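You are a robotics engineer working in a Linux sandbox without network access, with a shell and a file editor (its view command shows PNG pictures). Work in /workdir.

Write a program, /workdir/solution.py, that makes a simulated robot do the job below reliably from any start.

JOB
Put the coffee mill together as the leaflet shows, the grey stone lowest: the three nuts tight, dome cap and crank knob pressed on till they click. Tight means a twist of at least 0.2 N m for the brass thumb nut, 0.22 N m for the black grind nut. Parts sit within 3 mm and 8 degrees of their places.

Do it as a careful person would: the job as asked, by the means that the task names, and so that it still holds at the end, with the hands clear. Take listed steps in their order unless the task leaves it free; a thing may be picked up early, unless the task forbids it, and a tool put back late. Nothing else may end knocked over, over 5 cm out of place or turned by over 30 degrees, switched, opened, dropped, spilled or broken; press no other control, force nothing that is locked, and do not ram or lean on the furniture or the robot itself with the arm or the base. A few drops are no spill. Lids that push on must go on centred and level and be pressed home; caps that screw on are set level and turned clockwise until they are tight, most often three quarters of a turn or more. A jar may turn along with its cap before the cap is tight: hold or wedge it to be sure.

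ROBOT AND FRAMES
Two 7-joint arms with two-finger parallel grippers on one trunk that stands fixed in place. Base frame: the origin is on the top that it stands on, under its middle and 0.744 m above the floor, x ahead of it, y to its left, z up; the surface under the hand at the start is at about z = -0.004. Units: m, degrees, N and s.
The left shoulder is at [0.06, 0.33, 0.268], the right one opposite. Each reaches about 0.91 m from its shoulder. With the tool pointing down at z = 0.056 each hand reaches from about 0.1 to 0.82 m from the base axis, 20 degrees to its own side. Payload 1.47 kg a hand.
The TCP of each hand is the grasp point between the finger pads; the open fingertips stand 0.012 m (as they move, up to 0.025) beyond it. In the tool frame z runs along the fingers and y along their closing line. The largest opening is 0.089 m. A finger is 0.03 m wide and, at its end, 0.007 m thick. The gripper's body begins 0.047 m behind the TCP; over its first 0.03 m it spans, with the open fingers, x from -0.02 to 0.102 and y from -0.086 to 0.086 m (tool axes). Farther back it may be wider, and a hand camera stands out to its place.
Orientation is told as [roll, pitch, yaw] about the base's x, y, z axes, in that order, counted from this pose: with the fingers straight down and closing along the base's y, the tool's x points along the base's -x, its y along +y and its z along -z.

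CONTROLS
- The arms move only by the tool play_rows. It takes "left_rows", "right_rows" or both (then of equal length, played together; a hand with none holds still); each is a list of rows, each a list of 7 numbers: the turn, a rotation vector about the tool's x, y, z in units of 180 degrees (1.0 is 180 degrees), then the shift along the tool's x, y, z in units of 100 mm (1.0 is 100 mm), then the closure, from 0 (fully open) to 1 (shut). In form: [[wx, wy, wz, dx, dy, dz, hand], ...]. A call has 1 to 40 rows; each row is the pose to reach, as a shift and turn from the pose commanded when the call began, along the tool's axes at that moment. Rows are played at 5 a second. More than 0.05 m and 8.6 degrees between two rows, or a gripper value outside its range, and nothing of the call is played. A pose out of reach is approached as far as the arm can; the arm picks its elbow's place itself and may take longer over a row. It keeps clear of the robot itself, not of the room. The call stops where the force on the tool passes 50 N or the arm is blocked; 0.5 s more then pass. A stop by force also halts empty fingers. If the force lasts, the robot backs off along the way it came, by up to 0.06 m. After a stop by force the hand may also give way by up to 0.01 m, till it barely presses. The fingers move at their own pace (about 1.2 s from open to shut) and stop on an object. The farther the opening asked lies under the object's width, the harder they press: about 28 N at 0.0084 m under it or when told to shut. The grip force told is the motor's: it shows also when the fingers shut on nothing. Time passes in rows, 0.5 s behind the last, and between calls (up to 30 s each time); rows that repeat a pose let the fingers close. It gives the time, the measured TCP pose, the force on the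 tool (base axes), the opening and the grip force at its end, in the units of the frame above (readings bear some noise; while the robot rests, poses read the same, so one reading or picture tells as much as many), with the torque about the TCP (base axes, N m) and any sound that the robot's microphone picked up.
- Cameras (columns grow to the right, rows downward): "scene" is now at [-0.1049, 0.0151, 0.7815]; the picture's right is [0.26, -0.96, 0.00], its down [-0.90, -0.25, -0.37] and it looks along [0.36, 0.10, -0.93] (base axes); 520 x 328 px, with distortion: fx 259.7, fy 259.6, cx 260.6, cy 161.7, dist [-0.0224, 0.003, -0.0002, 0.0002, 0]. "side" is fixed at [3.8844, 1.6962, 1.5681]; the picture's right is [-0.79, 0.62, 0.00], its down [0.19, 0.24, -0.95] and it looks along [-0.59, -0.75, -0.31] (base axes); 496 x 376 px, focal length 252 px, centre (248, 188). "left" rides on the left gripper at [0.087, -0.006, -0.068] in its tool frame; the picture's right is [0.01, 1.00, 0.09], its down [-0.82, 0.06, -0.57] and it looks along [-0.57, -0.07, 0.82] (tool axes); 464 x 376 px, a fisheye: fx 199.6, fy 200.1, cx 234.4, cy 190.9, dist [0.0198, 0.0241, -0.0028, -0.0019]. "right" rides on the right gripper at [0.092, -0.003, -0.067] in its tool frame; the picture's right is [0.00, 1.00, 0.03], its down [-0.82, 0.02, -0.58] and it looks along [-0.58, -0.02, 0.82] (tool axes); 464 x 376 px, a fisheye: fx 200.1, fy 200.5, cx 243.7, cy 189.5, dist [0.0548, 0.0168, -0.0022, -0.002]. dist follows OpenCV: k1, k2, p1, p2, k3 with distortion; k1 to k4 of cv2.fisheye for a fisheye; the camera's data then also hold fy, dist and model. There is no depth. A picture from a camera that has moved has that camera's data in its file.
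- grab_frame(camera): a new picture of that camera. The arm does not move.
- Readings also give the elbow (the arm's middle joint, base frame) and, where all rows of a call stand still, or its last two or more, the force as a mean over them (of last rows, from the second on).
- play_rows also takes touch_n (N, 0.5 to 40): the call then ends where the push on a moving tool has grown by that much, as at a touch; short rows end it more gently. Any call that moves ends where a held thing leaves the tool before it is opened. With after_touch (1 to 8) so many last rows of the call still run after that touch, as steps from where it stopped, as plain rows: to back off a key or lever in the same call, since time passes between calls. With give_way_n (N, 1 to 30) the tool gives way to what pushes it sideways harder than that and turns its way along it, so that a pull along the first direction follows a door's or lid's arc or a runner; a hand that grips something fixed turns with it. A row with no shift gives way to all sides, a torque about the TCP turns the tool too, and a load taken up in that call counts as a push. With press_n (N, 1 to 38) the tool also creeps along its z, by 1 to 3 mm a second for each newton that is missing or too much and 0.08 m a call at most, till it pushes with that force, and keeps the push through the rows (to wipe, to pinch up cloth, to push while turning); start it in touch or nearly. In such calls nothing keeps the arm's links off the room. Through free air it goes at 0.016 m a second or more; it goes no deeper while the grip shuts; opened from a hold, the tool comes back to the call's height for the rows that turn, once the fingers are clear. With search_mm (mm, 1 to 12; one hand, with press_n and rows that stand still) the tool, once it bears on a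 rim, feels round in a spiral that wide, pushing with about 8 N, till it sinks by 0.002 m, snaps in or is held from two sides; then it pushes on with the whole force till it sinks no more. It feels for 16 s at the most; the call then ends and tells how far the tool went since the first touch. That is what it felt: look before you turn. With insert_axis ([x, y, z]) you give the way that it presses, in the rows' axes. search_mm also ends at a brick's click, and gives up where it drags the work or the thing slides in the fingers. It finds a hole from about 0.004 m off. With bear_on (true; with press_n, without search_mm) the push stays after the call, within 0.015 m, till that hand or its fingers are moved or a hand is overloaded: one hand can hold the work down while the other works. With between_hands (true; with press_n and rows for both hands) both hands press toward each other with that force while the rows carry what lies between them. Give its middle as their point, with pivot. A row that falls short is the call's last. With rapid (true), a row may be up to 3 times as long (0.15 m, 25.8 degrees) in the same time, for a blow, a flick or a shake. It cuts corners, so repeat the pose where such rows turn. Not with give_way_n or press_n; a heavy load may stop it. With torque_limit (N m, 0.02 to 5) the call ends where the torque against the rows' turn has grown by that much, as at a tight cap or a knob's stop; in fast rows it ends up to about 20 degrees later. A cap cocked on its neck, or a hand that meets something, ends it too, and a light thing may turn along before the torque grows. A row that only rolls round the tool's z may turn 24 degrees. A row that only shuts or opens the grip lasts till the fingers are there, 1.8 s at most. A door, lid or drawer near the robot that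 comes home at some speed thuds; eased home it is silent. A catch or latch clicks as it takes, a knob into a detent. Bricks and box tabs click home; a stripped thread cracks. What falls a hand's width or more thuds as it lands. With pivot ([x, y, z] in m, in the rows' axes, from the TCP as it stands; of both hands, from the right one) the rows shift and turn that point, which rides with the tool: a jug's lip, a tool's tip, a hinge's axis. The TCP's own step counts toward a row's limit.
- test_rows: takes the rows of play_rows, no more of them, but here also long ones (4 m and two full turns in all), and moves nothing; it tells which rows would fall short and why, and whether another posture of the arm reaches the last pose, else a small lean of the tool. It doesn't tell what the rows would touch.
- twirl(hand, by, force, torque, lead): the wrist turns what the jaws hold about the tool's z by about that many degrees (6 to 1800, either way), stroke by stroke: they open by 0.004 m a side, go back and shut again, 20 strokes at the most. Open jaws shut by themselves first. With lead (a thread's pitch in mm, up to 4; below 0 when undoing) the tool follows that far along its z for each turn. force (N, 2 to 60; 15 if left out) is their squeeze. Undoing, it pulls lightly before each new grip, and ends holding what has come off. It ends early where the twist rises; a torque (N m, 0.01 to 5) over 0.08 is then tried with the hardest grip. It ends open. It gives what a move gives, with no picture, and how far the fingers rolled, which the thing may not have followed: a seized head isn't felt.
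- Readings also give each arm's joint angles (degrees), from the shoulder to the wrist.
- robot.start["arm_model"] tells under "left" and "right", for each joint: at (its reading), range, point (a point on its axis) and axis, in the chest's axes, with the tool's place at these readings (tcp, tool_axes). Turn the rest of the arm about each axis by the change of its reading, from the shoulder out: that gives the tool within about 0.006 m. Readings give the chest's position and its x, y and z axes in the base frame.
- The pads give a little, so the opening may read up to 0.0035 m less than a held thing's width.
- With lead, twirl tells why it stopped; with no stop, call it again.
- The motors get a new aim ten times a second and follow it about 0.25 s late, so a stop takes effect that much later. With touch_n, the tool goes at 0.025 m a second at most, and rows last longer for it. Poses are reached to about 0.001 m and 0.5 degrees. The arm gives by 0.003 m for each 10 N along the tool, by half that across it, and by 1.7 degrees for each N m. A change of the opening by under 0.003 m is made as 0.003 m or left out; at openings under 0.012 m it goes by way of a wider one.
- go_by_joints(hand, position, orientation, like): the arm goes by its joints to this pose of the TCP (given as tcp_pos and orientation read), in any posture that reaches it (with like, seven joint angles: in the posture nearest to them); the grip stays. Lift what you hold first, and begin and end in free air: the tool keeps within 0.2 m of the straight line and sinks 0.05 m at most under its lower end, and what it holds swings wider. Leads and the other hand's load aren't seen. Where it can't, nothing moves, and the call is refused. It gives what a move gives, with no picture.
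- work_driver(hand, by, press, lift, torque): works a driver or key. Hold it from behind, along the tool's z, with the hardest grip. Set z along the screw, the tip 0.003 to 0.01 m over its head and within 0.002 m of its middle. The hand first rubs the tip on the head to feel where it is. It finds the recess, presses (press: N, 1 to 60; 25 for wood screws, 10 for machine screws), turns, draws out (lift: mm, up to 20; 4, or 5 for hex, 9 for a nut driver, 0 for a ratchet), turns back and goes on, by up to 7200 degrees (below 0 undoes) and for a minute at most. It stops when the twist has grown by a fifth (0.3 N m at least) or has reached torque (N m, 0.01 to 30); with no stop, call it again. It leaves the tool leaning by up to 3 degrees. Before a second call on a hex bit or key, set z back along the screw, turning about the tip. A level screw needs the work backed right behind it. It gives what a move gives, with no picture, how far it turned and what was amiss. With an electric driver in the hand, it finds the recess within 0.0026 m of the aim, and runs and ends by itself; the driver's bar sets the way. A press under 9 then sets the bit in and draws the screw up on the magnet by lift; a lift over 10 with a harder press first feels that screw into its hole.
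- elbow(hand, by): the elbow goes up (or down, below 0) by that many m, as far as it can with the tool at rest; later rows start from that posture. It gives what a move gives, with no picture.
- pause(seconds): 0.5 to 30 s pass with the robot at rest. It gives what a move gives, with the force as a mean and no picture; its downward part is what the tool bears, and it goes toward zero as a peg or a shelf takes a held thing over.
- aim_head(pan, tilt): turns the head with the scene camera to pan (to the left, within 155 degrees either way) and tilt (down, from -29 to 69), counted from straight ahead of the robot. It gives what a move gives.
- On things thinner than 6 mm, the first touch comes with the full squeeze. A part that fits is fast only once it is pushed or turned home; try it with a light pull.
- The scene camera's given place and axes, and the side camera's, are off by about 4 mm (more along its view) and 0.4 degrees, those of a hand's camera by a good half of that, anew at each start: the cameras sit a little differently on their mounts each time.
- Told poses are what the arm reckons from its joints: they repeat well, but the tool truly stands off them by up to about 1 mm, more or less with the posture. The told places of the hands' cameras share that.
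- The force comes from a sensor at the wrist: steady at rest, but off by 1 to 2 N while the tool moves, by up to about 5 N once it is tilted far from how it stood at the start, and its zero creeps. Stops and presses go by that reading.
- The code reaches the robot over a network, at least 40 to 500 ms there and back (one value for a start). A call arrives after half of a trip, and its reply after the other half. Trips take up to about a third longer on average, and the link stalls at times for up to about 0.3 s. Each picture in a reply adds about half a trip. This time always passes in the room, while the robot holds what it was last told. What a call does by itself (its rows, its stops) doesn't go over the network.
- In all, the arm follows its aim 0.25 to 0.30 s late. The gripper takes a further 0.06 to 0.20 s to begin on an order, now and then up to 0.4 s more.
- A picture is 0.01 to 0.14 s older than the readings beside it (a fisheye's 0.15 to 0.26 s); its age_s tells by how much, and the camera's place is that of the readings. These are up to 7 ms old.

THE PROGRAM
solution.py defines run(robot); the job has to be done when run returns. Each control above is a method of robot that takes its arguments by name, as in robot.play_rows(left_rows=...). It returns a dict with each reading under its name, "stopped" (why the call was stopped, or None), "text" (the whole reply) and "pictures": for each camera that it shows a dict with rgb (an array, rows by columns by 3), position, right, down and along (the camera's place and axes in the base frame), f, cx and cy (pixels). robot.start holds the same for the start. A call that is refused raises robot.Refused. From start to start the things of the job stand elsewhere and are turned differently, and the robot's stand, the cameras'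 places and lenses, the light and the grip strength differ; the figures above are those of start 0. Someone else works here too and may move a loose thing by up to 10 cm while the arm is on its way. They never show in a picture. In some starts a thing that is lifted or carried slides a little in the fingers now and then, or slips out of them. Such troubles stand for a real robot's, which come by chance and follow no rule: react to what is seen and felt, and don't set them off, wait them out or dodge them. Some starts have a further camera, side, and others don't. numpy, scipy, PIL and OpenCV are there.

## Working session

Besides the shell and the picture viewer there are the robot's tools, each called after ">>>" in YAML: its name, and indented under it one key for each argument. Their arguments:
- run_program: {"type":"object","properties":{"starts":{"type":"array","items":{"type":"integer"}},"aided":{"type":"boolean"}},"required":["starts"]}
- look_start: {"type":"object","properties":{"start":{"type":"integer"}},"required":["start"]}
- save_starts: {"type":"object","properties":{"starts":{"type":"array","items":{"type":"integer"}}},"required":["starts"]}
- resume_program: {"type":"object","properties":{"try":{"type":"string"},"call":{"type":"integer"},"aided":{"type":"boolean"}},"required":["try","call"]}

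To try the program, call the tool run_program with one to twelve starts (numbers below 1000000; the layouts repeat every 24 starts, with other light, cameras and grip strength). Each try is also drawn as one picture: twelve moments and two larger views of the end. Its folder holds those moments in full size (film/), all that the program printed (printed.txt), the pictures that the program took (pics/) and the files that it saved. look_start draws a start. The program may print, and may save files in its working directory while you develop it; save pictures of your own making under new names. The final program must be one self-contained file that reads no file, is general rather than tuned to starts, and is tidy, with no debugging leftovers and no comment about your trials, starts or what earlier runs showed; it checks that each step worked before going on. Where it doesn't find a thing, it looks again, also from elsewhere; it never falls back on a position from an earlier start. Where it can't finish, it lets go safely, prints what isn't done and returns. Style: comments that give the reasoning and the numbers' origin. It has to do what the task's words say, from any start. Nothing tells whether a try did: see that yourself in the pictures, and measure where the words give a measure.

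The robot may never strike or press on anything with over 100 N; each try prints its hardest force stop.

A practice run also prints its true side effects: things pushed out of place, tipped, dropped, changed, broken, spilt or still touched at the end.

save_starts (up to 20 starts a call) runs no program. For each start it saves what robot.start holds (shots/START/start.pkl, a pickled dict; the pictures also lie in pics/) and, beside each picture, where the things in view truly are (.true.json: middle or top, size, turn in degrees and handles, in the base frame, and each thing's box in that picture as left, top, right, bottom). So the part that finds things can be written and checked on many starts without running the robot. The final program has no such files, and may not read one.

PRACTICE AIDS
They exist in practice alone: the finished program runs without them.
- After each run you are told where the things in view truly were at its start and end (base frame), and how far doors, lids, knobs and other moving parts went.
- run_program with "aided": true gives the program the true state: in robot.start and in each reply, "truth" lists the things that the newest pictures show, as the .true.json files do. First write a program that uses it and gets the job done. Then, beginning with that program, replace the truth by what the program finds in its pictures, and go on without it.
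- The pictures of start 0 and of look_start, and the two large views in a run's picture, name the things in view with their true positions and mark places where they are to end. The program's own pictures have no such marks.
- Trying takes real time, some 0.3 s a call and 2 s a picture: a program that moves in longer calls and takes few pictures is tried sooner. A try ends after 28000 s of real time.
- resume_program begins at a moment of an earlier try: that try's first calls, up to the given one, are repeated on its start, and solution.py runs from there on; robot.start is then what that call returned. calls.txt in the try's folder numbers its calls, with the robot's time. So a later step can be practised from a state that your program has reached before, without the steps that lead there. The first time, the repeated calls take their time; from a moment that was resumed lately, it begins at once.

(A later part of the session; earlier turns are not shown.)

```bash
cd /workdir && cat src/j_job.py
```

```text
from i_plan import *  # DEV

# ----------------------------------------------------------------------------
# The job
# ----------------------------------------------------------------------------


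class Job:
    TIGHT = 0.32  # N m: the 0.2 and 0.22 asked for, and half as much again
    LEAST_TIGHT = 0.26  # N m: still enough where the fingers slip on the nut before that
    # Bearing, distance and height of an idle hand. The shoulder's link juts out to the
    # arm's inner side; with the arm turned this far back it is out of the other one's way.
    PARK = 135, 400, 420
    # Bearing, distance and wrist turn for the survey. The hand hides what is behind its
    # camera, so it is turned to and fro until every place shows from at least two of them.
    OUTLOOKS = ((42, 500, 0), (14, 500, 0), (-14, 500, 0), (-42, 500, 0),
                (-65, 265, -70), (-30, 265, -30), (20, 265, 30), (55, 300, 90), (120, 300, -90))
    # The hand's tilts and distances for a look at something. How a part lies shows best from low down.
    CLOSE_UP = (25, 70), (10, 70), (0, 100), (-25, 170), (-45, 200)
    OVERVIEW = (0, 230), (20, 230), (-25, 300), (-45, 330)
    # As it gets tight, the grind nut drags the crank clockwise by some 4 degrees. The parts below follow
    # less, for the play in their square holes. Each is set back by its share beforehand.
    DRAG = {'sleeve': 2, 'white stone': 1.5, 'worm': 3, 'crank': 4}

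    def __init__(self, robot):
        self.robot = robot  # DEV
        self.troubles = Trouble, robot.Refused, ValueError  # the last is raised by a fit that has nothing to go by
        self.arms = [Arm(robot, name) for name in ('left', 'right')]
        self.world = self.planner = None
        self.active = None  # the arm that is not parked
        self.load = None  # the part in its fingers, and the tool's pose in the part's frame
        self.decoys = []  # what was taken for a part, but was not there to be gripped
        self.survey_offsets = itertools.cycle((0, 60, 30))  # each survey looks from other places than the last

    # Getting about

    def park(self):
        arm = self.active
        if arm and self.world:
            bearing, distance, height = self.PARK
            self.travel(arm, arm.from_polar(bearing * arm.outward, distance, height, 0, 0), empty_hand(arm.opening))
        elif arm:
            arm.sweep(*self.PARK)
        self.active = None

    def use(self, arm):
        """Only one arm is over the table at a time."""
        if arm is not self.active:
            self.park()
            self.active = arm

    def way_to(self, arm, goal, hand):
        """A way that is clear of the things and of the robot itself, or None."""
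        for way in itertools.islice(self.world.routes(arm, arm.aim, goal, hand), 3):
            self.use(arm)
            if arm.allows([arm.aim, *way, goal]):
                return way
        return None

    def travel(self, arm, goal, hand, opening=None):
        # The robot tests rows, in which the elbow drifts; by the joints it may get through all the same.
        way = self.way_to(arm, goal, hand) or next(self.world.routes(arm, arm.aim, goal, hand), None)
        if way is None:
            log('noway', arm.name, arm.polar(arm.aim), arm.polar(goal), len(list(self.world.routes(arm, arm.aim, goal, hand))))  # DEV
            raise NoWay('there is no clear way')
        arm.go_straight(way[0])
        for pose in way[1:]:
            arm.hop(pose)
        if opening is not None and abs(arm.opening - opening) > 3:
            arm.grip(opening)
        arm.go_straight(goal)

    def go(self, arm, goal, opening):
        """Takes the empty hand to the goal, with the fingers that far open."""
        self.use(arm)
        self.travel(arm, goal, empty_hand(arm.opening, opening), opening)

    def easiest(self, choices, opening, least=10):
        """Of (arm, tool pose) choices, those that the empty hand can go to, the easiest first."""
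        costs = [(self.planner.strain(arm, tool, opening, opening, least) + 2 * (arm is not self.active)
                  + norm(rotation_vector(inverse(arm.aim) @ tool)) / 150, (arm, tool)) for arm, tool in choices]
        for cost, (arm, tool) in sorted(costs, key=first_item):
            if cost < np.inf and self.way_to(arm, tool, empty_hand(arm.opening, opening)):
                yield arm, tool

    def reach_for(self, point, opening, above, arms=None):
        """Brings an upright hand over the point; returns the arm and the pose with the fingertips on the point."""
        self.planner.redraw(())
        tools = [tool_pose(point + UP * (fingertip(opening) + above), side) for side in range(0, 360, 30)]
        for arm, tool in self.easiest(itertools.product(arms or self.arms, tools), opening, 6):
            self.go(arm, tool, opening)
            return arm, shift(z=-above) @ tool
        raise NoWay('it is out of reach')

    # Looking

    def get_ready(self):
        """Lifts both hands above all things and turns the arms outward, before anything is known of the table."""
        self.world = self.active = None
        for arm in self.arms:
            arm.play(arm.line(shift(z=max(0, 400 - arm.aim[2, 3])) @ arm.aim))
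        for arm in sorted(self.arms, key=lambda arm: -arm.aim[1, 3] * arm.outward):
            self.use(arm)
            for bearing in max(arm.polar(arm.aim)[0] * arm.outward, -10) + np.array([0, 25, 50]):
                with suppress(Trouble):
                    arm.hop(arm.from_polar(bearing * arm.outward, *self.PARK[1:], 0, 0))
                    break

    def survey(self, steps=(0,)):
        """Pictures of the whole table, from two arcs about each shoulder, over the top of the leaflet."""
        views, offset = [], next(self.survey_offsets)
        for arm in self.arms:
            self.park()
            self.use(arm)
            arm.grip(FULL_OPENING)
            for bearing, distance, twist in self.OUTLOOKS:
                for step in steps:
                    arm.sweep(bearing, distance + offset + step, World.TALLEST + 50, twist, -25)
                    views.append(arm.look())
        return views

    def look_at(self, point, stances, count=3):
        """Pictures of a point from different sides, each in the first of the stances that there is room for."""
        self.planner.redraw(())
        sides, views = range(0, 360, 30), []
        for _ in range(count):
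            choices = itertools.chain.from_iterable(self.easiest(
                [(arm, tool_pose(point, side, tilt) @ shift(z=-distance)) for arm in self.arms for side in sides],
                FULL_OPENING) for tilt, distance in stances)
            for arm, tool in itertools.islice(choices, 3):
                with suppress(NoWay):
                    self.go(arm, tool, FULL_OPENING)
                    views.append(arm.look())
                    sides = [side for side in sides if abs(wrap(side - side_and_tilt(tool)[0])) > 80]
                    break
        return views

    def measure_mill(self, survey):
        """Calibrates each hand's camera on the mill, from all round it and by touching the spindle."""
        world, spindle_tops = self.world, {}
        views = [view for arm in self.arms
                 for view in nearest_views([view for view in survey if view.arm is arm], world.mill[:3, 3], 3)]
        tip = apply(world.mill, UP * SPINDLE_TOP * world.scale)
        for arm in reversed(self.arms):
            bearing = azimuth(tip - arm.shoulder)
            for twist, tilt in ((-135, 0), (-45, -30), (45, 0), (135, -30), (135, 20), (-45, 20)):
                choices = [(arm, tool_pose(tip + UP * 35, bearing + twist + more, tilt)) for more in (0, -20, 20)]
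                for _, tool in self.easiest(choices, FULL_OPENING):
                    with suppress(NoWay):
                        self.go(arm, tool, FULL_OPENING)
                        views.append(arm.look())
                        break
            try:
                _, tool = self.reach_for(tip, 0, 20, [arm])
            except NoWay:
                continue  # this arm will not work at the mill
            if arm.feel(shift(z=-15) @ tool, 3, 3) > 0.5:
                spindle_tops[arm] = arm.tool[2, 3] - fingertip(0)
            arm.rise(25)
        world.scale = calibrate(views, self.arms, world.mill, world.scale, spindle_tops)
        world.mill = between(*(arm.mill for arm in self.arms), 0.5)

    def take_stock(self):
        """Maps the table, measures the mill and finds the parts."""
        L.tag = 'survey'  # DEV
        if restore(self, Planner): return True  # DEV
        self.get_ready()
        pairs = self.survey((0, 40))
        # The table is told to lie at about -4 mm; its height is fitted along with the mill's place, turn and size.
        support, mill, scale = find_slab(pairs[::2], BODY, 'dark', -4.0, (15, 15, 4, 5, 0.04))
        if support < 0.3:
            raise Trouble('the mill was not found')
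        world = self.world = World(pairs, mill, scale)
        self.planner, views = Planner(world, self.arms, self.way_to), pairs[::2]
        L.tag = 'calibrate'  # DEV
        self.measure_mill(views)
        world.board = find_board(views, BOARD.scaled(world.scale), world.table_z)
        world.loose = [Part(kind.scaled(world.scale)) for kind in KINDS]
        world.redraw()
        # Big parts first, and plain ones before doubtful ones: each one found rules out its place.
        by_size = sorted(world.loose, key=lambda part: -np.prod(np.ptp(part.kind.shape.points, axis=0)[:2]))
        for part in by_size:
            score, pose = search(views, world, part.kind)
            part.pose = pose if score > PLAIN_MATCH else None
            log_part('seen', Part(part.kind, pose), score)  # DEV
        for part in by_size:
            if part.kind.name in ON_BOARD and world.board is not None:
                self.confirm(part, views, (apply(world.board, [ON_BOARD[part.kind.name] * world.scale, 0, 0]), 35))
            self.confirm(part, views)
        log_state(self)  # DEV
        return True

    def confirm(self, part, views, near=None):
        """Finds the part in the pictures and makes sure of it from close by."""
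        L.tag = 'confirm ' + part.kind.name  # DEV
        fallen, wrong = part.last_seen is not None, []
        for askew in sorted({False, fallen}):
            for _ in range(3):
                if part.pose is not None:
                    return True
                score, pose = search(views, self.world, part.kind, near, wrong + self.decoys, askew)
                log_part('guess' + '/' * askew, Part(part.kind, pose), score)  # DEV
                if score < WEAK_MATCH * 0.7:
                    break
                wrong.append(Part(part.kind, pose))
                spot = wrong[-1].middle
                close = self.look_at(spot, self.CLOSE_UP, 2 + fallen) or nearest_views(views, spot, 3)
                self.recognise(part, close, spot, part.kind.rests, fallen and len(close) > 1)
        return part.pose is not None

    def recognise(self, part, views, spot, rests, fallen=False):
        """Takes the part's pose from close pictures, or forgets it if the part is not at the spot."""
        score, pose = examine(views, self.world, part.kind, spot, rests, fallen)
        log_part('close', Part(part.kind, pose), score)  # DEV
        if len(rests) > 1 or fallen: log('   tries', [(round(e), round(lean_of(p))) for e, p in L.tries])  # DEV
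        part.pose = pose if score > WEAK_MATCH else None

    def find(self, part):
        """Looks for a part where it was last, and then all over the table."""
        L.tag = 'find ' + part.kind.name  # DEV
        if part.last_seen is not None:
            spot = np.r_[part.last_seen[:2], self.world.table_z]
            if self.confirm(part, self.look_at(spot, self.OVERVIEW), (spot, 200)):
                part.hard_to_see = norm(part.middle - part.last_seen) < 5
                return
        views = self.survey()
        self.world.redraw()
        if not self.confirm(part, views):
            self.decoys = []
            raise Trouble('it was not found')

    # Taking parts and setting them down

    def check_place(self, part, view):
        """Corrects the part's pose by a picture from above its grasp."""
        planned = part.pose
        self.recognise(part, [view], part.middle, [part.rest])
        if part.pose is None:
            raise Moved('it is no longer there')
        # Of the turns that look alike, take the one that the plan was made for.
        turned = azimuth(part.pose[:3, 1]) - azimuth(planned[:3, 1])
        error = wrap(turned, part.kind.period_at(part.rest) or 1e-6)
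        # One picture is too little to tell that it lies the other way round.
        part.pose = turn_about(part.middle, error - turned) @ part.pose if abs(error) < 150 else None
        if abs(error) > 10 or norm(part.middle - part.last_seen) > 5:
            raise Moved('it lies otherwise')

    def pick(self, part, grasp):
        arm, kind, planned = grasp.arm, part.kind, part.pose
        L.tag = 'pick ' + kind.name  # DEV
        self.world.redraw()
        self.go(arm, shift(z=HOVER) @ grasp.tool, grasp.opening)
        by_sight = not part.hard_to_see and not self.world.askew(part)
        part.hard_to_see, part.last_seen = False, part.middle
        views = [arm.look()]
        if by_sight:
            self.check_place(part, views[0])
        tool = part.pose @ inverse(planned) @ grasp.tool
        arm.go_straight(shift(z=HOVER - 5) @ tool)
        if arm.feel(tool, 5) > 3:
            part.pose = None
            raise Trouble('the hand met something on its way down')
        views.append(arm.look())
        part.pose = refine(views, kind, part.pose, 1.0) if by_sight else planned
        log_part('final', part, outline_support(views[1:], kind.shape, part.pose))  # DEV
        # From so low only its edges tell: they come to 0.35 and more, and without it to about 0.1.
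        if by_sight and outline_support(views[1:], kind.shape, part.pose) < 0.25:
            part.pose = None
            raise Moved('it is not between the fingers')
        arm.grip(0)
        held = inverse(arm.tool) @ part.pose
        if len(kind.sides) <= 4 and kind.name != 'crank' or part.rest % 180:
            held[:3, :3] = grasp.hold[:3, :3].T  # flat faces are squared up by the fingers
        held[1, 3] = -held[1, 2] * kind.height / 2  # and every part is centred
        self.load = part, inverse(held)
        if arm.opening < 3 and kind.name != 'washer':  # the thin washer is easily missed
            self.decoys.append(Part(kind, part.pose))
        part.pose = None
        self.check_load(arm)
        log_held(self, arm, 'gripped')  # DEV
        arm.rise(30, 10)

    def check_load(self, arm):
        part, hold = self.load
        if not -5 < arm.opening - part.kind.span(hold) < 3:  # the pads give by up to 3.5 mm
            raise Trouble('it is not held')

    def carry(self, arm, pose):
< truncated lines 289-331 >
...      self.let_go(arm, None)
        elif arm.closure == 1 and arm.opening > 5:
            arm.grip(arm.opening + 10)
        if arm.aim[2, 3] < World.TALLEST - HOVER:
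            arm.play(arm.line(shift(z=HOVER) @ arm.aim, 15))

    # Mounting

    def mounted(self, name):
        return next(part for part in self.world.mounted if part.kind.name == name)

    def seats(self, kind):
        """The poses in the mill's frame that the part may be lowered to."""
        scale = self.world.scale
        if kind.name == 'drawer':
            places = [shift(0, (FRONT + DRAWER_HALF - DRAWER_OUT) * scale, kind.seat + 1)]
        elif kind.name == 'thumb nut':
            studs = [shift(x * scale, 0, kind.seat) for x in (STUD_X, -STUD_X)]
            places = [stud for stud in studs if all(norm((self.world.mill @ stud - part.pose)[:3, 3]) > 5
                                                    for part in self.world.mounted)]
        elif kind.name == 'knob':
            crank = self.mounted('crank')
            places = [inverse(self.world.mill) @ crank.pose @ shift(CRANK_PIN * scale, 0, kind.seat - crank.kind.seat)]
        else:
            places = [shift(z=kind.seat) @ turn(z=self.DRAG.get(kind.name, 0))]
        start = 0 if kind.period else -azimuth((self.world.mill @ places[0])[:3, 0])
        return [place @ turn(z=start + yaw) for place in places for yaw in range(0, 360, kind.period or 15)]

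    def thread_on(self, arm, seat):
        """Lowers the held part over its spindle, stud or pin, and lets go of it."""
        part, _ = self.load
        kind = part.kind
        L.tag = 'put ' + kind.name  # DEV
        clear = self.world.support(seat[:3, 3]) - seat[2, 3] + 6
        hold = self.carry(arm, shift(z=clear + 8) @ seat)
        tool = shift(z=kind.short) @ seat @ hold
        arm.go_straight(shift(z=clear) @ seat @ hold)
        # The holes leave 0.6 mm all round, about as much as the cameras are off.
        # So where the part comes to bear too early, the hand feels round for the hole.
        for spiral in (3, 3, 5, 7, None):
            arm.feel(shift(z=tool[2, 3] - 3 - arm.aim[2, 3]) @ arm.aim)
            self.check_load(arm)
            if arm.tool[2, 3] - tool[2, 3] > 3.5 and spiral:
                arm.play([arm.aim] * 3, press_n=6, search_mm=spiral, insert_axis=(-arm.aim[2, :3]).tolist())
            log('gap', kind.name, spiral, (arm.tool - tool)[:3, 3])  # DEV
            if arm.tool[2, 3] - tool[2, 3] <= 3.5:
                break
        else:
            raise Trouble('it does not go down to its seat')
        log_held(self, arm, 'seated')  # DEV
        self.let_go(arm, self.world.mill @ inverse(arm.mill) @ seat)

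    def slide_drawer(self, arm, entry):
        part, _ = self.load
        L.tag = 'put drawer'  # DEV
        scale, inward = self.world.scale, entry[:3, 1]
        hold = self.carry(arm, shift(z=25) @ entry)
        arm.go_straight(shift(z=15) @ entry @ hold)
        arm.feel(shift(z=-6) @ entry @ hold, 3, 3)
        start = shift(z=0.7) @ arm.aim
        arm.move([shift(z=4) @ start, start])  # so short a move alone would be left out
        # The slot leaves about 1.2 mm on either side and above. Where an edge catches, try beside it.
        for aside, higher in ((0, 0), (0, -0.7), (1.5, -0.3), (-1.5, -0.3), (0, 1), (3, 0), (-3, 0)):
            lane = shift(*entry[:3, 0] * aside + UP * higher) @ start
            arm.go_straight(lane, 10)
            if arm.feel(shift(*inward * (DRAWER_OUT - DRAWER_IN) * scale) @ lane, 6, 3) < 6:
                break
        else:
            arm.go_straight(start, 10)
            raise Trouble('it does not go into its slot')
        home = shift(*inward * DRAWER_OUT * scale - UP) @ entry
        sticks_out = inward @ (home - arm.tool @ inverse(hold))[:3, 3]
        self.let_go(arm, self.world.mill @ inverse(arm.mill) @ home)
        # The fingers are now at the mill's front. They take the drawer anew by its end, and then by its knob.
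        for back, stroke in ((31 * scale, 31 * scale), (19 * scale, sticks_out - 31 * scale + 4)):
            arm.go_straight(shift(*-inward * back) @ arm.aim)
            arm.grip(0)
            gripped, goal = arm.tool, shift(*inward * stroke) @ arm.aim
            if arm.feel(goal, 6, 3) > 5.5:
                arm.feel(goal, 12, 2)  # with much more, the fingers would slide
            sticks_out -= inward @ (arm.tool - gripped)[:3, 3]
            log('drawer out', round(sticks_out, 1), round(arm.opening, 1))  # DEV
            arm.grip(part.kind.width + 10)
        arm.go_straight(shift(*-inward * 12) @ arm.aim)
        if sticks_out > 3:
            raise Stuck('it does not shut')

    def turning_room(self, part):
        """The arm with the longest free stroke about a nut: (arm, tool at its start, degrees)."""
        self.planner.redraw([part])
        width, strokes = part.kind.width, []
        for arm in self.arms:
            point = apply(arm.mill @ inverse(self.world.mill) @ part.pose, UP * (3 + fingertip(width)))
            tools = [tool_pose(point, azimuth(point - arm.shoulder) + twist) for twist in range(150, -151, -10)]
            for free, run in itertools.groupby(tools, lambda tool: self.planner.strain(
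                    arm, tool, width, width + 10) < np.inf):
                run = list(run)[1:-1]
                if free and len(run) > 3:
                    strokes.append((arm, run[0], 10 * (len(run) - 1)))
        for arm, tool, stroke in sorted(strokes, key=lambda found: -found[2] - 50 * (found[0] is self.active)):
            while stroke >= 30 and self.way_to(arm, tool, empty_hand(width + 10)):
                if self.way_to(arm, tool @ turn(z=stroke), empty_hand(width + 10)):
                    return arm, tool, stroke
                stroke -= 30
        raise Trouble('there is no room to turn it')

    def screw_down(self, part):
        """Runs a nut down its thread of 1 mm pitch, stroke by stroke, and pulls it tight."""
        kind = part.kind
        L.tag = 'screw ' + kind.name  # DEV
        arm, seated, stroke = self.turning_room(part)
        self.go(arm, shift(z=30) @ seated, kind.width + 10)
        start = shift(z=kind.short) @ seated
        if arm.feel(start, 5) > 2:
            raise Trouble('the fingers do not get round it')
        angles, slack = np.linspace(0, stroke, int(np.ceil(stroke / 20)) + 1), []
        for _ in range(int(12 * 360 / stroke)):  # over twice the turns that the thread takes
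            slack.append(arm.twist)
            arm.grip(0)
            if not -5 < arm.opening - kind.width < 3:
                arm.grip(kind.width + 10)
                raise Moved('it is not on its thread')
            sink, tight = min(1 / 360, (start[2, 3] - seated[2, 3]) / stroke), False
            if arm.play([start @ turn(z=angle) @ shift(z=sink * angle) for angle in angles[1:]], torque_limit=0.15):
                left = stroke - rotation_vector(inverse(start) @ arm.aim @ turn(z=10))[2] % 360 + 10
                tight = self.pull_tight(arm, np.median(slack), left + 10)
            arm.grip(kind.width + 10)
            part.screwed += stroke
            if tight and part.screwed < 360 * (kind.short - 3):
                raise Stuck('it jams above its seat')
            if tight:
                return
            start = start @ shift(z=sink * stroke)
            turned = rotation_vector(inverse(start) @ arm.aim @ turn(z=10))[2] % 360 - 10
            arm.move([start @ turn(z=angle) for angle in np.linspace(turned, 0, int(turned / 20) + 2)[1:]])
        raise Trouble('it does not get tight')

    def pull_tight(self, arm, slack, room):
        """After a stop the arm springs back, so the last of the turn is made in small steps."""
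        twists, most = [], 0.0
        while len(twists) < min(room, 90) / 3 and most < self.TIGHT:
            arm.play([arm.aim @ turn(z=3)])
            twists.append(arm.twist - slack)
            most = max(most, sum(twists[-3:]) / 3)  # single readings scatter by 0.03 N m
        log('twists', np.array(twists), slack)  # DEV
        return most >= (self.LEAST_TIGHT if len(twists) >= 30 else self.TIGHT)

    def press_home(self, part):
        """A part slides in the fingers before it clicks, so the shut fingertips push on its top."""
        L.tag = 'press ' + part.kind.name  # DEV
        top = apply(self.active.mill @ inverse(self.world.mill) @ part.pose, UP * part.kind.height)
        arm, tool = self.reach_for(top, 0, 15)
        if arm.feel(shift(z=-4) @ tool, 4, 3) < 1:
            raise Moved('it is not on its pin')
        first_touch = arm.tool[2, 3]  # DEV
        for force in (12, 18, 24, 30, 38):
            arm.feel(shift(z=-22) @ tool, force, 1.5)
            log('press', force, first_touch - tool[2, 3], arm.tool[2, 3] - tool[2, 3], arm.reply.get('heard'))  # DEV
            if any(arm.clicks for arm in self.arms):  # a light catch may have clicked while it was put on
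                return
        raise Trouble('it does not click')

    def crank_turn(self):
        """Measures how far the mounted crank is turned from its place."""
        L.tag = 'crank'  # DEV
        crank = self.mounted('crank')
        views = self.look_at(apply(crank.pose, [50, 0, 10]), self.CLOSE_UP[2:], 2)
        if not views:
            raise Trouble('the crank cannot be seen')

        def posed(view, angle):
            return view.arm.mill @ turn(z=angle) @ shift(z=crank.kind.seat)

        rough = max(range(-60, 61), key=lambda angle: sum(
            outline_support([view], crank.kind.shape, posed(view, angle)) for view in views))
        fine, = fit(lambda q: [(view, crank.kind.shape, inverse(view.camera) @ posed(view, rough + q[0]), ())
                               for view in views], [1.0], (2, 1.5, 1.5))
        crank.pose = self.world.mill @ turn(z=rough + fine) @ shift(z=crank.kind.seat)
        log_part('crank', crank, rough + fine)  # DEV
        return rough + fine

    def wind_crank(self, angle):
        """Turns the crank by its knob. It goes stiffly, and the hand lags by about 0.5 mm for each newton."""
        L.tag = 'wind'  # DEV
        knob = self.mounted('knob')
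        knob.pose = self.world.mill @ self.seats(knob.kind)[0]
        arm, tool = self.reach_for(apply(knob.pose, UP * knob.kind.hold), knob.kind.width + 16, 25)
        arm.feel(tool)
        arm.grip(0)
        way, gripped = (turn_about(self.world.mill[:3, 3], angle) @ tool - tool)[:3, 3], arm.tool
        ordered = gone = 0.0
        while gone < norm(way) - 0.3 and ordered < gone + 8:
            ordered += np.clip(norm(way) - gone, 1.1, 3)
            arm.go_straight(shift(*unit(way) * ordered) @ tool, 1.6)
            gone = unit(way) @ (arm.tool - gripped)[:3, 3]
        arm.grip(knob.kind.width + 16)
        arm.rise(HOVER, 15)

    def square_crank(self):
        """Brings the knob to its place: 2.2 degrees of the crank would put it 3 mm off."""
        angle = self.crank_turn()
        for _ in range(3):
            if abs(angle) > 1:
                self.wind_crank(-angle)
                angle = self.crank_turn()
        if abs(angle) > 2.2:
            raise Stuck(f'it stays turned by {angle:.0f} degrees')
        return True

    def carry_out(self, plan):
        log('PLAN', plan.part.kind.name, plan.grasp.arm.name, 'mount' if plan.mounts else plan.goal[:2, 3], round(plan.grasp.cost, 1), plan.grasp.arm.polar(plan.part.pose @ plan.grasp.hold), plan.grasp.arm.polar(self.world.mill @ plan.goal @ plan.grasp.hold))  # DEV
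        arm, goal, at = plan.grasp.arm, self.world.mill @ plan.goal, plan.grasp.tool
        try:
            self.pick(plan.part, plan.grasp)
            at = goal @ plan.grasp.hold
            if not plan.mounts:
                return self.set_down(arm, goal)
            (self.slide_drawer if plan.part.kind.name == 'drawer' else self.thread_on)(arm, arm.mill @ plan.goal)
        except Trouble as trouble:
            if 'left the tool' not in str(trouble):  # a slip says nothing against the plan
                self.planner.setbacks.append((arm, at))
            raise
        self.world.loose.remove(plan.part)
        self.world.mounted.append(plan.part)

    def advance(self, part, seats):
        """Makes the next move toward mounting a part; returns whether it is on the mill then."""
        for lost in self.world.loose:
            if lost.pose is None and (lost is part or lost.last_seen is not None):
                self.find(lost)
        plan = self.planner.next_move(part, seats)
        if plan is None:
            if not self.planner.setbacks:  # then it may well be something else that looks like the part
                self.decoys.append(Part(part.kind, part.pose))
                part.pose = None
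            self.planner.setbacks = []
            raise Trouble('no hand can bring it to its place')
        self.carry_out(plan)
        return part in self.world.mounted

    def fasten(self, part):
        try:
            if part.kind.name in ('thumb nut', 'grind nut'):
                self.screw_down(part)
            elif part.kind.name in ('cap', 'knob'):
                self.press_home(part)
        except Moved:
            self.world.mounted.remove(part)
            self.world.loose.append(part)
            part.pose, part.screwed = None, 0
            raise
        return True

    def persist(self, step, tries):
        """Repeats a step until it tells that it is done; gives up after so many troubles."""
        for _ in range(4 * tries):
            try:
                if step():
                    return
            except self.troubles as trouble:
                log('TROUBLE', L.tag, repr(trouble))  # DEV
                if not isinstance(trouble, Trouble): import traceback; log(traceback.format_exc())  # DEV
                self.free_hand()
                tries -= getattr(trouble, 'weight', 1)
                if tries <= 0:
                    raise
        raise Trouble('it gets no nearer to its place')

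    def mount(self, part):
        if part.kind.name == 'knob':  # its pin has moved with the grind nut
            self.persist(lambda: self.crank_turn() is not None, 3)
        seats, self.planner.setbacks = self.seats(part.kind), []
        for arm in self.arms:
            arm.clicks = 0
        self.persist(lambda: (part in self.world.mounted or self.advance(part, seats)) and self.fasten(part), 10)
        self.free_hand()
        log_state(self)  # DEV


def run(robot):
    robot = Counting(robot)  # DEV
    job, to_do = Job(robot), [kind.name for kind in KINDS] + ['setting of the crank']
    try:
        job.persist(job.take_stock, 3)
        for part in list(job.world.loose):
            job.mount(part)
            to_do.remove(part.kind.name)
        job.persist(job.square_crank, 3)
    except job.troubles as trouble:
        print(f'Stopped at the {to_do[0]}: {trouble}. Not done: {", ".join(to_do)}.')
    with suppress(*job.troubles):
        job.park()
    log_end(job)  # DEV
```

```bash
cd /workdir && sed -n 286,333p src/j_job.py; cat src/d_arm.py
```

```text
            raise Trouble('it is not held')

    def carry(self, arm, pose):
        """Takes the held part to the pose; returns the hold as it is on arrival."""
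        part, hold = self.load
        self.world.redraw()
        self.travel(arm, pose @ hold, laden_hand(part.kind, hold))
        self.check_load(arm)
        self.load = part, hold_seen(arm.look(), part.kind, hold)
        log_held(self, arm, 'arrived', hold)  # DEV
        return self.load[1]

    def let_go(self, arm, pose):
        (part, hold), self.load = self.load, None
        arm.grip(max(arm.opening, part.kind.span(hold)) + 10)
        part.pose, part.last_seen = pose, arm.tool[:3, 3]
        return part

    def set_down(self, arm, pose):
        L.tag = 'set ' + self.load[0].kind.name  # DEV
        hold = self.carry(arm, shift(z=30) @ pose)
        arm.go_straight(shift(z=25) @ pose @ hold)
        arm.feel(shift(z=-8) @ pose @ hold, 3, 4)
        self.let_go(arm, pose).settle(self.world.table_z)
        arm.rise(HOVER, 15)

    def free_hand(self):
        """Sets down what is held, if that can be done, and draws the hand back."""
        arm = self.active
        if arm is None:
            return
        if self.load and arm.opening > 5:
            part, hold = self.load
            try:
                self.check_load(arm)
                arm.feel(shift(z=HOVER) @ arm.aim, 12)
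                self.planner.redraw(())
                pose = self.planner.resting_place(Part(part.kind, arm.tool @ inverse(hold)), arm, hold)
                if pose is not None:
                    return self.set_down(arm, pose)
            except Trouble:
                pass
            if self.load and arm.opening > 5:
                arm.feel(shift(z=self.world.table_z - arm.aim[2, 3]) @ arm.aim)
        if self.load:
            self.let_go(arm, None)
        elif arm.closure == 1 and arm.opening > 5:
            arm.grip(arm.opening + 10)
from c_view import *  # DEV

# ----------------------------------------------------------------------------
# The arms
# ----------------------------------------------------------------------------


class Trouble(Exception):
    """A step did not work out; it may be tried again."""
    weight = 1.0  # how many of a step's tries it uses up


class NoWay(Trouble):
    """A move was refused; nothing has been touched."""
    weight = 0.5


class Moved(Trouble):
    """A part is not where the plan took it to be."""
    weight = 0.5


class Stuck(Trouble):
    """Trying again would only force something."""
    weight = np.inf


def polar_line(first, last, step):
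    """Places from one to another in Arm.polar's terms, a step or 0.4 degrees to its mm apart."""
    bearing, distance, height, twist, tilt = last - first
    length = norm([np.radians(bearing) * max(first[1], last[1]), distance, height])
    return np.linspace(first, last, int(max(length, np.hypot(bearing + twist, tilt) / 0.4) / step) + 2)


def hops(first, last):
    """Places from one to another in Arm.polar's terms. They lie so close that a move
    by the joints from each to the next keeps within about 15 mm of the line."""
    bearing, distance, _, twist, tilt = np.abs(last - first)
    count = max(bearing / 60, distance / 150, tilt / 36, twist * max(abs(first[4]), abs(last[4])) / 1600)
    return np.linspace(first, last, int(count) + 2)[1:]


class Arm:
    """One arm with its gripper and camera, kept with its elbow up."""

    # From robot.start["arm_model"]: shoulder to elbow and elbow to wrist (each bent
    # away from its joint's axis), the wrist's side offset, and wrist to TCP.
    UPPER_ARM, UPPER_ARM_BEND, FOREARM, FOREARM_BEND = 297.7, 10.16, 351.2, 12.75
    WRIST_OFFSET, HAND = 76.0, 247.0

    def __init__(self, robot, name):
        self.robot, self.name = robot, name
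        self.outward = 1 if name == 'left' else -1
        self.shoulder = np.array([60.0, 330.0 * self.outward, 268.0])
        self.reply = robot.pause(seconds=0.5)
        self.closure = max(0.0, 1 - self.opening / FULL_OPENING)
        self.told_mount = inverse(self.tool) @ camera_pose(self._picture())
        self.mount = self.told_mount.copy()
        self.mill = None  # the mill's pose as this arm reckons it
        self.aim = self.tool  # the commanded pose, from which rows count
        self.clicks = 0  # how many were heard during its moves

    def reading(self, name):
        return np.array(self.reply[f'{self.name}_{name}'], float)

    @property
    def tool(self):
        roll, pitch, yaw = self.reading('orientation')
        return shift(*self.reading('tcp_pos') * 1000) @ turn(z=yaw) @ turn(y=pitch) @ turn(x=roll) @ turn(y=180)

    @property
    def opening(self):
        return float(self.reading('opening')) * 1000

    @property
    def twist(self):
        """The torque that the tool puts on a thing, clockwise seen from above."""
        return float(self.reading('ft_torque')[2])

    def call(self, control, **arguments):
        self.reply = getattr(self.robot, control)(**arguments)
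        self.clicks += 'snap' in str(self.reply.get('heard'))
        log_call(self, control, arguments)  # DEV
        return self.reply['stopped']

    def _picture(self):
        return self.robot.grab_frame(camera=self.name)['pictures'][self.name]

    def look(self):
        self.call('pause', seconds=0.5)  # a picture is up to 0.26 s older than its readings
        return log_view(View(self._picture(), self))  # DEV
        return View(self._picture(), self)

    def polar(self, tool):
        """A pose as bearing and distance from the shoulder, height, wrist turn and tilt.
        A straight line in these keeps the wrist inside its range."""
        offset = tool[:3, 3] - self.shoulder
        side, tilt = side_and_tilt(tool)
        return np.array([azimuth(offset), norm(offset[:2]), tool[2, 3], wrap(side - azimuth(offset)), tilt])

    def from_polar(self, bearing, distance, height, twist, tilt):
        point = self.shoulder * [1, 1, 0] + heading(bearing) * distance + UP * height
        return tool_pose(point, bearing + twist, tilt)

    def posture(self, tool):
        """The joint angles that go with a tool pose, and the places of the upper arm's end,
        the elbow and the wrist. None where the arm does not reach the pose with its elbow up."""
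        axis = tool[:3, 2]
        hub = tool[:3, 3] - self.HAND * axis - self.shoulder
        ahead = forearm = unit(hub * [1, 1, 0])
        for _ in range(5):  # the wrist's offset lies in the plane of forearm and tool
            offset = unit(forearm - (forearm @ axis) * axis + 0.1 * (ahead - (ahead @ axis) * axis))
            wrist = hub - self.WRIST_OFFSET * offset
            span = norm(wrist)
            if not 150 < span < 644 or wrist @ ahead < 65 or offset @ (ahead + UP / 2) < 0.3:
                return None  # folded up (139 mm), stretched (649 mm) or flipped over
            along = (span ** 2 + self.UPPER_ARM ** 2 - self.FOREARM ** 2) / (2 * span)
            outward = wrist / span
            upward = unit(UP - outward * outward[2])
            elbow = outward * along + upward * np.sqrt(self.UPPER_ARM ** 2 - along ** 2)
            dip = np.arctan2(elbow @ upward, span - along) + np.radians(self.FOREARM_BEND)
            forearm = outward * np.cos(dip) - upward * np.sin(dip)
        hinge, wrist_hinge = heading(azimuth(wrist) + 90), np.cross(offset, axis)
        lean = angle_about(hinge, UP, elbow) - self.UPPER_ARM_BEND
        angles = np.array([-azimuth(wrist), lean, 0, angle_about(hinge, UP, forearm) % 360 - lean,
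                           -angle_about(forearm, hinge, wrist_hinge), angle_about(wrist_hinge, forearm, axis),
                           -angle_about(axis, offset, tool[:3, 0])])
        angles[::2] *= self.outward  # the arms are mirror images
        corner = 293 * (UP * np.cos(np.radians(lean)) + heading(azimuth(wrist)) * np.sin(np.radians(lean)))
        return angles, self.shoulder + [corner, elbow, wrist]

    def reaches(self, tool, wrist_range=160):
        """The last joint turns by 175 degrees either way; some of that is kept in hand."""
        posture = self.posture(tool)
        bearing, _, _, twist, _ = self.polar(tool)
        return posture is not None and max(abs(posture[0][6]), abs(twist)) < wrist_range and abs(bearing) < 170

    def _rows(self, poses):
        rows, last = [], np.zeros(3)
        for step in inverse(self.aim) @ poses:
            short = rotation_vector(step)  # past half a turn it flips, and is carried on the long way
            last = min(short, short - 360 * unit(short), key=lambda vector: norm(vector - last))
            rows.append([*last / 180, *step[:3, 3] / 100, self.closure])
        return {f'{self.name}_rows': np.array(rows).tolist()}

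    def allows(self, poses):
        """Whether the robot finds that it would keep clear of itself along the poses."""
        corners = [self.polar(pose) for pose in poses]
        places = np.vstack([polar_line(*ends, 50)[1:] for ends in zip(corners, corners[1:])])
        poses = [self.from_polar(*place) for place in places[::-(len(places) // 40 + 1)][::-1]]
        try:
            text = self.robot.test_rows(**self._rows(poses))['text']  # DEV
            if 'every row is in reach' not in text: log('   test', self.name, self.polar(poses[-1]), len(poses), text[:200].replace('\n', ' '))  # DEV
            return 'would meet' not in text  # DEV
            return 'would meet' not in self.robot.test_rows(**self._rows(poses))['text']
        except self.robot.Refused:
            return False

    def play(self, poses, **options):
        """Plays poses as rows; returns why that stopped, or None."""
        for start in range(0, len(poses), 40):
            batch = poses[start:start + 40]
            stopped = self.call('play_rows', **self._rows(batch), **options)
            way, self.aim = unit(batch[-1][:3, 3] - self.aim[:3, 3]), batch[-1]
            missed = self.tool[:3, 3] - self.aim[:3, 3]
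            if stopped and "row's line" in stopped:
                self.aim = shift(*way * (way @ missed)) @ self.aim
            elif stopped or 'press_n' in options:
                self.aim = self.tool
            elif norm(missed) > 4 + 0.3 * options.get('touch_n', 10):  # the arm gives 0.3 mm to the newton
                self.aim, stopped = self.tool, 'the arm fell short'
            if stopped:
                return stopped
        return None

    def line(self, goal, step=25.0):
        change = inverse(self.aim) @ goal
        count = int(max(norm(change[:3, 3]) / step, norm(rotation_vector(change)) / 8)) + 1
        return [between(self.aim, goal, (k + 1) / count) for k in range(count)]

    def move(self, poses):
        """Plays poses through free air."""
        stopped = self.play(poses)
        if stopped:
            raise Trouble(stopped)

    def go_straight(self, goal, step=25.0):
        if not np.allclose(goal, self.aim, atol=0.01):
            self.move(self.line(goal, step))

    def rise(self, by, step=25.0):
        self.go_straight(shift(z=by) @ self.aim, step)

    def feel(self, goal, force=4, step=5.0):
        """Goes toward the goal until it touches something; returns how far it stayed short."""
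        self.play(self.line(goal, step), touch_n=force)
        return norm((goal - self.aim)[:3, 3])

    def grip(self, opening):
        self.closure = float(np.clip(1 - opening / FULL_OPENING, 0, 1))
        self.play([self.aim])

    def hop(self, goal):
        """Goes by the joints, with the elbow straight above the arm's line. Over many rows the
        elbow would drift aside and down; and this is absolute, where rows are relative."""
        orientation = Rotation.from_matrix((goal @ turn(y=180))[:3, :3]).as_euler('xyz', degrees=True)
        try:
            stopped = self.call('go_by_joints', hand=self.name, position=(goal[:3, 3] / 1000).tolist(),
                                orientation=orientation.tolist(), like=self.posture(goal)[0].tolist())
        except self.robot.Refused as refusal:
            raise NoWay(refusal) from None
        self.aim = self.tool if stopped else goal
        if stopped:
            raise Trouble(stopped)

    def sweep(self, bearing, distance, height, twist=0, tilt=0):
        """Goes to a place above all things. The angles count away from the robot's middle."""
        place = np.array([bearing * self.outward, distance, height, twist * self.outward, tilt])
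        for place in hops(self.polar(self.aim), place):
            self.hop(self.from_polar(*place))
```

```bash
cd /workdir && cat src/h_find.py; grep -n "passed its limit" runs/037_start240/log.txt | head -2 | cut -c1-400
```

```text
from g_world import *  # DEV

# ----------------------------------------------------------------------------
# Finding the parts
# ----------------------------------------------------------------------------

# A part scores 0.35 to 0.85 where it lies; other things seldom come to 0.3.
WEAK_MATCH, PLAIN_MATCH = 0.22, 0.55


def colour_support(views, shape, pose, offsets, blockers):
    """The share of the shape's surface that has its colour, with the pose moved by each of the offsets."""
    total, count = 0.0, 1.0
    for view in views:
        index = shape.skin_seen(apply(inverse(pose), view.camera[:3, 3]))
        points = apply(pose, shape.skin[index])
        pixels = view.pixels(points)
        # Steel mirrors the light above; its flanks show whatever is around.
        free = view.free(pixels) & ((shape.material[index] != 'steel') | (shape.skin_normal[index] @ pose[2, :3] > 0.9))
        for other, where in blockers:
            free &= ~other.hides(apply(inverse(where), points), apply(inverse(where), view.camera[:3, 3]))
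        for material in set(shape.material) - {None}:
            chosen = pixels[free & (shape.material[index] == material)]
            total = total + view.likeness(chosen + view.slides(pose[:3, 3], offsets), material).sum(-1)
            count += len(chosen)
    # From close by, steel may mirror the hand instead of the light; then its edges alone have to do.
    close = norm(views[-1].camera[:3, 3] - pose[:3, 3]) < 330
    return np.maximum(total / count, 0.37 * (close and 'steel' in shape.material))


def match(*sight, offsets=np.zeros(3), blockers=()):
    """How well pictures show a shape at a pose, by its edges and its colour."""
    return np.maximum(outline_support(*sight, offsets, blockers), 0) * colour_support(*sight, offsets, blockers)


def evidence(views, shape, pose, blockers):
    """Ranks the poses of one part. Unlike its match, this grows with each further edge that a pose
    explains; an edge speaks against the pose where it has less support than comes about by chance."""
    length = sum(trace_posed(view, shape, pose, blockers).weights.sum() for view in views)
    return (outline_support(views, shape, pose, blockers=blockers) - 0.25) * length


def refine(views, kind, pose, spread=3.0, blockers=(), askew=False):
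    """Fits a part's place and turn to the edges in the pictures; if it lies askew, its height and tilt too."""
    middle = Part(kind, pose).middle

    def posed(q):
        x, y, yaw, z, roll, pitch = np.pad(q, (0, 6 - len(q)))
        return shift(*middle + [x, y, z]) @ turn(roll, pitch, yaw) @ shift(*-middle) @ pose

    def sights(q):
        return [(view, kind.shape, inverse(view.camera) @ posed(q),
                 [(other, inverse(view.camera) @ where) for other, where in blockers]) for view in views]

    turns = kind.period or 5 < lean_of(pose) < 175
    spreads = np.array([1, 1, 3 if turns else 0.001] + [1, 3, 3] * askew) * spread
    return posed(fit(sights, spreads, (4, 3) * askew + (3, 2, 1.5, 1.5)))


def knob_outward(views, shape, pose):
    """Only the brass knob tells the drawer's ends apart. Where the knob would be hidden, nothing speaks against it."""
    def evidence(pose):
        total = 0.0
        for view in views:
            index = shape.skin_seen(apply(inverse(pose), view.camera[:3, 3]))
            pixels = view.pixels(apply(pose, shape.skin[index[shape.material[index] == 'brass']]))
            total += (view.likeness(pixels, 'brass') - 0.5 * view.likeness(pixels, 'table') - 0.1) @ view.free(pixels)
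        return total

    return max(pose, pose @ turn(z=180), key=evidence)


def locate(views, world, kind, spot, rest, askew=False):
    """The part's best (match, pose) close to a spot, lying at the given rest or askew from that."""
    views = nearest_views([view for view in views if world.shows(view, spot[None] + UP * 8)[0]], spot, 3)
    if not views:
        return 0.0, None
    step = np.clip(norm(views[0].camera[:3, 3] - spot) / 140, 1.5, 3)  # 1.5 pixels
    radius = norm(apply(kind.resting(rest), kind.shape.points)[:, :2]).max()
    line = np.arange(-1, 1.01, step / max(12, radius / 3)) * max(12, radius / 3)
    offsets = np.stack(np.meshgrid(line, line, 0.0), axis=-1).reshape(-1, 3)
    heights, leans = world.support(spot + offsets), [np.eye(4)]
    if askew:  # it may lean on any of the surfaces, lie on a flat part, or have fallen down the spindle
        leans += [turn(*heading(angle) * 17) for angle in range(0, 360, 90)]
        heights = np.round([*heights, heights.min() + 8, world.table_z + kind.seat])
        levels = {height: offsets for height in heights if height < max(spot[2], heights.min()) + 10}
    else:  # it can overhang the edge of what it lies on, but not reach into something beside it
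        fits = world.support(spot + offsets + ring(0.4 * kind.width, 0)[::4, None]).max(0) == heights
        fits |= not fits.any()
        levels = {height: offsets[fits & (heights == height)] for height in set(heights[fits])}
    yaws = np.arange(0, kind.period_at(rest) or 1, np.clip(np.degrees(2.5 * step / radius), 6 + 4 * askew, 15))
    blockers, tries = world.blockers(spot), []
    for (height, level), yaw, lean in itertools.product(levels.items(), yaws, leans):
        pose = shift(*spot[:2], height) @ turn(z=yaw) @ kind.resting(rest, lean)
        scores = match(views, kind.shape, pose, offsets=level, blockers=blockers)
        tries.append((scores.max(), shift(*level[scores.argmax()]) @ pose))
    best = sorted(tries, key=first_item)[-5 if askew else -3:]
    poses = [refine(views, kind, pose, 3.0, blockers, askew) for _, pose in best]
    if kind.name == 'drawer':
        poses = [knob_outward(views, kind.shape, pose) for pose in poses]
    return max(((match(views, kind.shape, pose, blockers=blockers), pose) for pose in poses
                if not world.has_already(kind.shape, pose)), key=first_item, default=(0.0, None))


def examine(views, world, kind, spot, rests, fallen):
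    """The part's (match, pose) from close pictures. Only a part that has fallen can lie askew."""
    blockers, tries = world.blockers(spot), []
    for rest, askew in itertools.product(rests, {False, fallen}):
        _, pose = locate(views, world, kind, spot, rest, askew)
        if pose is not None and (not askew or world.askew(Part(kind, pose))):
            odds = 0.8 if askew else 1.0 if fallen or rest == kind.rests[0] else 0.7
            tries.append((evidence(views, kind.shape, pose, blockers) * odds, pose))
    L.tries = tries  # DEV
    if not tries:
        return 0.0, None
    _, pose = max(tries, key=first_item)
    # The arm's postures disagree by a millimetre or two, which shows from so close.
    scores = [match([view], kind.shape, refine([view], kind, pose, 1.5, blockers), blockers=blockers) for view in views]
    return np.mean(sorted(scores)[-2:]), pose


def hold_seen(view, kind, hold):
    """The tool's pose in a held part's frame as the picture shows it. The fingers fix the part
    along their closing line; it can only slide along their faces and swing about that line."""
    held = inverse(hold)
    pinch = shift(z=fingertip(kind.span(hold)) - 5)

    def posed(q):
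        return shift(q[0], 0, q[1]) @ pinch @ turn(y=q[2]) @ inverse(pinch) @ held @ turn(z=q[3])

    def odds(q):  # a part rather slides down than aside
        return 1 - norm(view.tool[:2, ::2] @ q[:2]) / 80 - abs(q[2]) / 120

    def score(q):
        return outline_support([view], kind.shape, view.tool @ posed(q)) * odds(q)

    def fitted(guess, spread):
        return guess + fit(lambda q: [(view, kind.shape, inverse(view.arm.mount) @ posed(guess + q), ())], spread)

    # Only a big part shows its tilt and turn well enough to improve on how it lay.
    steady = np.zeros(4)
    if np.ptp(kind.shape.points, axis=0).max() > 42:
        steady = fitted(steady, (0.3, 0.3, 1.5, 1.5 if kind.period else 0.001))
    nudges = np.stack(np.meshgrid([-1, 0, 1], 0.0, [-1, 0, 1]), axis=-1).reshape(-1, 3)
    tries = []
    for guess in itertools.product(range(-6, 7, 3), range(-3, 13, 3), range(-20, 21, 4), [0]):
        scores = outline_support([view], kind.shape, view.tool @ posed(guess), nudges @ view.tool[:3, :3].T)
        guess += np.r_[nudges[scores.argmax(), ::2], 0, 0]
        tries.append((scores.max() * odds(guess), guess))
    slid = max((fitted(guess, (0.5, 0.5, 2, 2 if kind.period else 0.001))
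                for _, guess in sorted(tries, key=first_item)[-4:]), key=score)
    log('inhand', kind.name, round(score(np.zeros(4)), 2), steady, round(score(steady), 2), slid, round(score(slid), 2))  # DEV
    return inverse(posed(slid if score(slid) > score(steady) + 0.1 else steady))


def likely_spots(views, world, kind, rest, points, vacant, shown):
    """Spots where the part's colour fills its width, the likeliest first. In turn those are
    taken where that colour ends at its rim, and those that differ from what is round them."""
    skin = apply(kind.resting(rest), kind.shape.skin[kind.shape.skin_seen(kind.resting(rest)[2, :3] * 1e4)])
    tops = points[world.table] + UP * np.median(skin[:, 2])
    likeness, colour = np.zeros(vacant.shape), np.zeros(points.shape)
    colour[world.table] = mosaic(views, tops, None, shown).T * [1, 1, 0.5]
    for tint in ('brass', 'lit brass') if kind.shape.material[0] == 'brass' else kind.shape.material[:1]:
        likeness[world.table] += mosaic(views, tops, tint, shown)
    spun = np.vstack([apply(turn(z=yaw), skin[norm(skin[:, :2]) < 0.55 * kind.width]) for yaw in range(0, 360, 10)])
    core = np.histogram2d(*spun[:, :2].T, bins=(np.arange(-14, 16) - 0.5) * COARSE)[0] / len(spun)

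    middle, reach = cv2.filter2D(colour, -1, core), 0.55 * kind.width / COARSE + 2.5
    contrast = np.sort([norm(middle - np.roll(colour, (reach * heading(angle)[:2]).round().astype(int), (0, 1)))
                        for angle in range(0, 360, 20)], axis=0)[:4].mean(0)
    blobs = cv2.filter2D(likeness, -1, core) * contrast / (contrast + 0.3)

    for height in np.unique(points[vacant, 2]):  # it has to stand out from what it lies on
        level = points[..., 2] == height
        likeness[level] -= np.median(likeness[level & vacant]) * (np.count_nonzero(level) > 200)
    rim = (ndimage.binary_dilation(core, disc(3)) & ~ndimage.binary_dilation(core, disc(2))).astype(np.uint8)
    # The rim's brightest point counts too, so that lines such as the table's edge drop out.
    patches = (cv2.filter2D(likeness, -1, core - 0.3 * rim / rim.sum())
               - 0.5 * cv2.dilate(cv2.filter2D(likeness, -1, core), rim))

    for heat in itertools.cycle((patches, blobs)):
        spot = points[np.unravel_index((heat * vacant).argmax(), heat.shape)]
        vacant = vacant & (norm(points[..., :2] - spot[:2]) > max(20, kind.width * 0.6))
        yield spot


def search(views, world, kind, near=None, wrong=(), askew=False):
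    """The part's best (match, pose) where no other part is known to be; near: (point, radius)."""
    points = grid()
    points[..., 2] = world.support(points)
    vacant = world.table & (world.fixed[cells(world.fixed, points)] < points[..., 2] + (50 if askew else 8))
    taken = np.full(vacant.shape, world.NOTHING)
    for part in [*world.loose, *wrong]:
        if part.pose is not None:
            draw(taken, part.kind.shape.corners, shift(z=-7 * (askew and part not in wrong)) @ part.pose)
    vacant &= cv2.dilate(taken, disc(1)) < world.table_z
    if near is not None:
        vacant &= norm(points[..., :2] - near[0][:2]) < near[1]
    shown = [world.shows(view, points[world.table] + UP * 8) for view in views]
    best = 0.0, None
    for rest in kind.rests:
        spots, usual = likely_spots(views, world, kind, rest, points, vacant, shown), rest == kind.rests[0]
        for count, spot in zip(range((16 if usual else 6) // (1 + askew)), spots):
            if best[0] > PLAIN_MATCH - 0.02 * count:  # the less likely the spots, the sooner content
                break
            score, pose = locate(views, world, kind, spot, rest, askew)
            score *= 1.0 if usual else 0.8
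            if score > best[0] and vacant[cells(vacant, Part(kind, pose).middle)]:
                best = score, pose
    return best
256:   #338 t543.2 r553 play_rows {'left_rows': 9} p[-184.5  379.3  204.2] o[  1.7 -23.3 -61.5] w88.8 g0.3 F[ 1.2 -2.2  4.3] T[ 0.35 -0.13  0.  ] j[-149, -27, -7, 145, -15, 82, -31] stops so far: 1, the hardest at 85 N | stopped in row 6 (left hand): the force on the tool passed its limit at 85 N (the readings are from after the stop); the commanded pose is now the measured one
257:TROUBLE confirm sleeve Trouble('stopped in row 6 (left hand): the force on the tool passed its limit at 85 N (the readings are from after the stop); the commanded pose is now the measured one')
```

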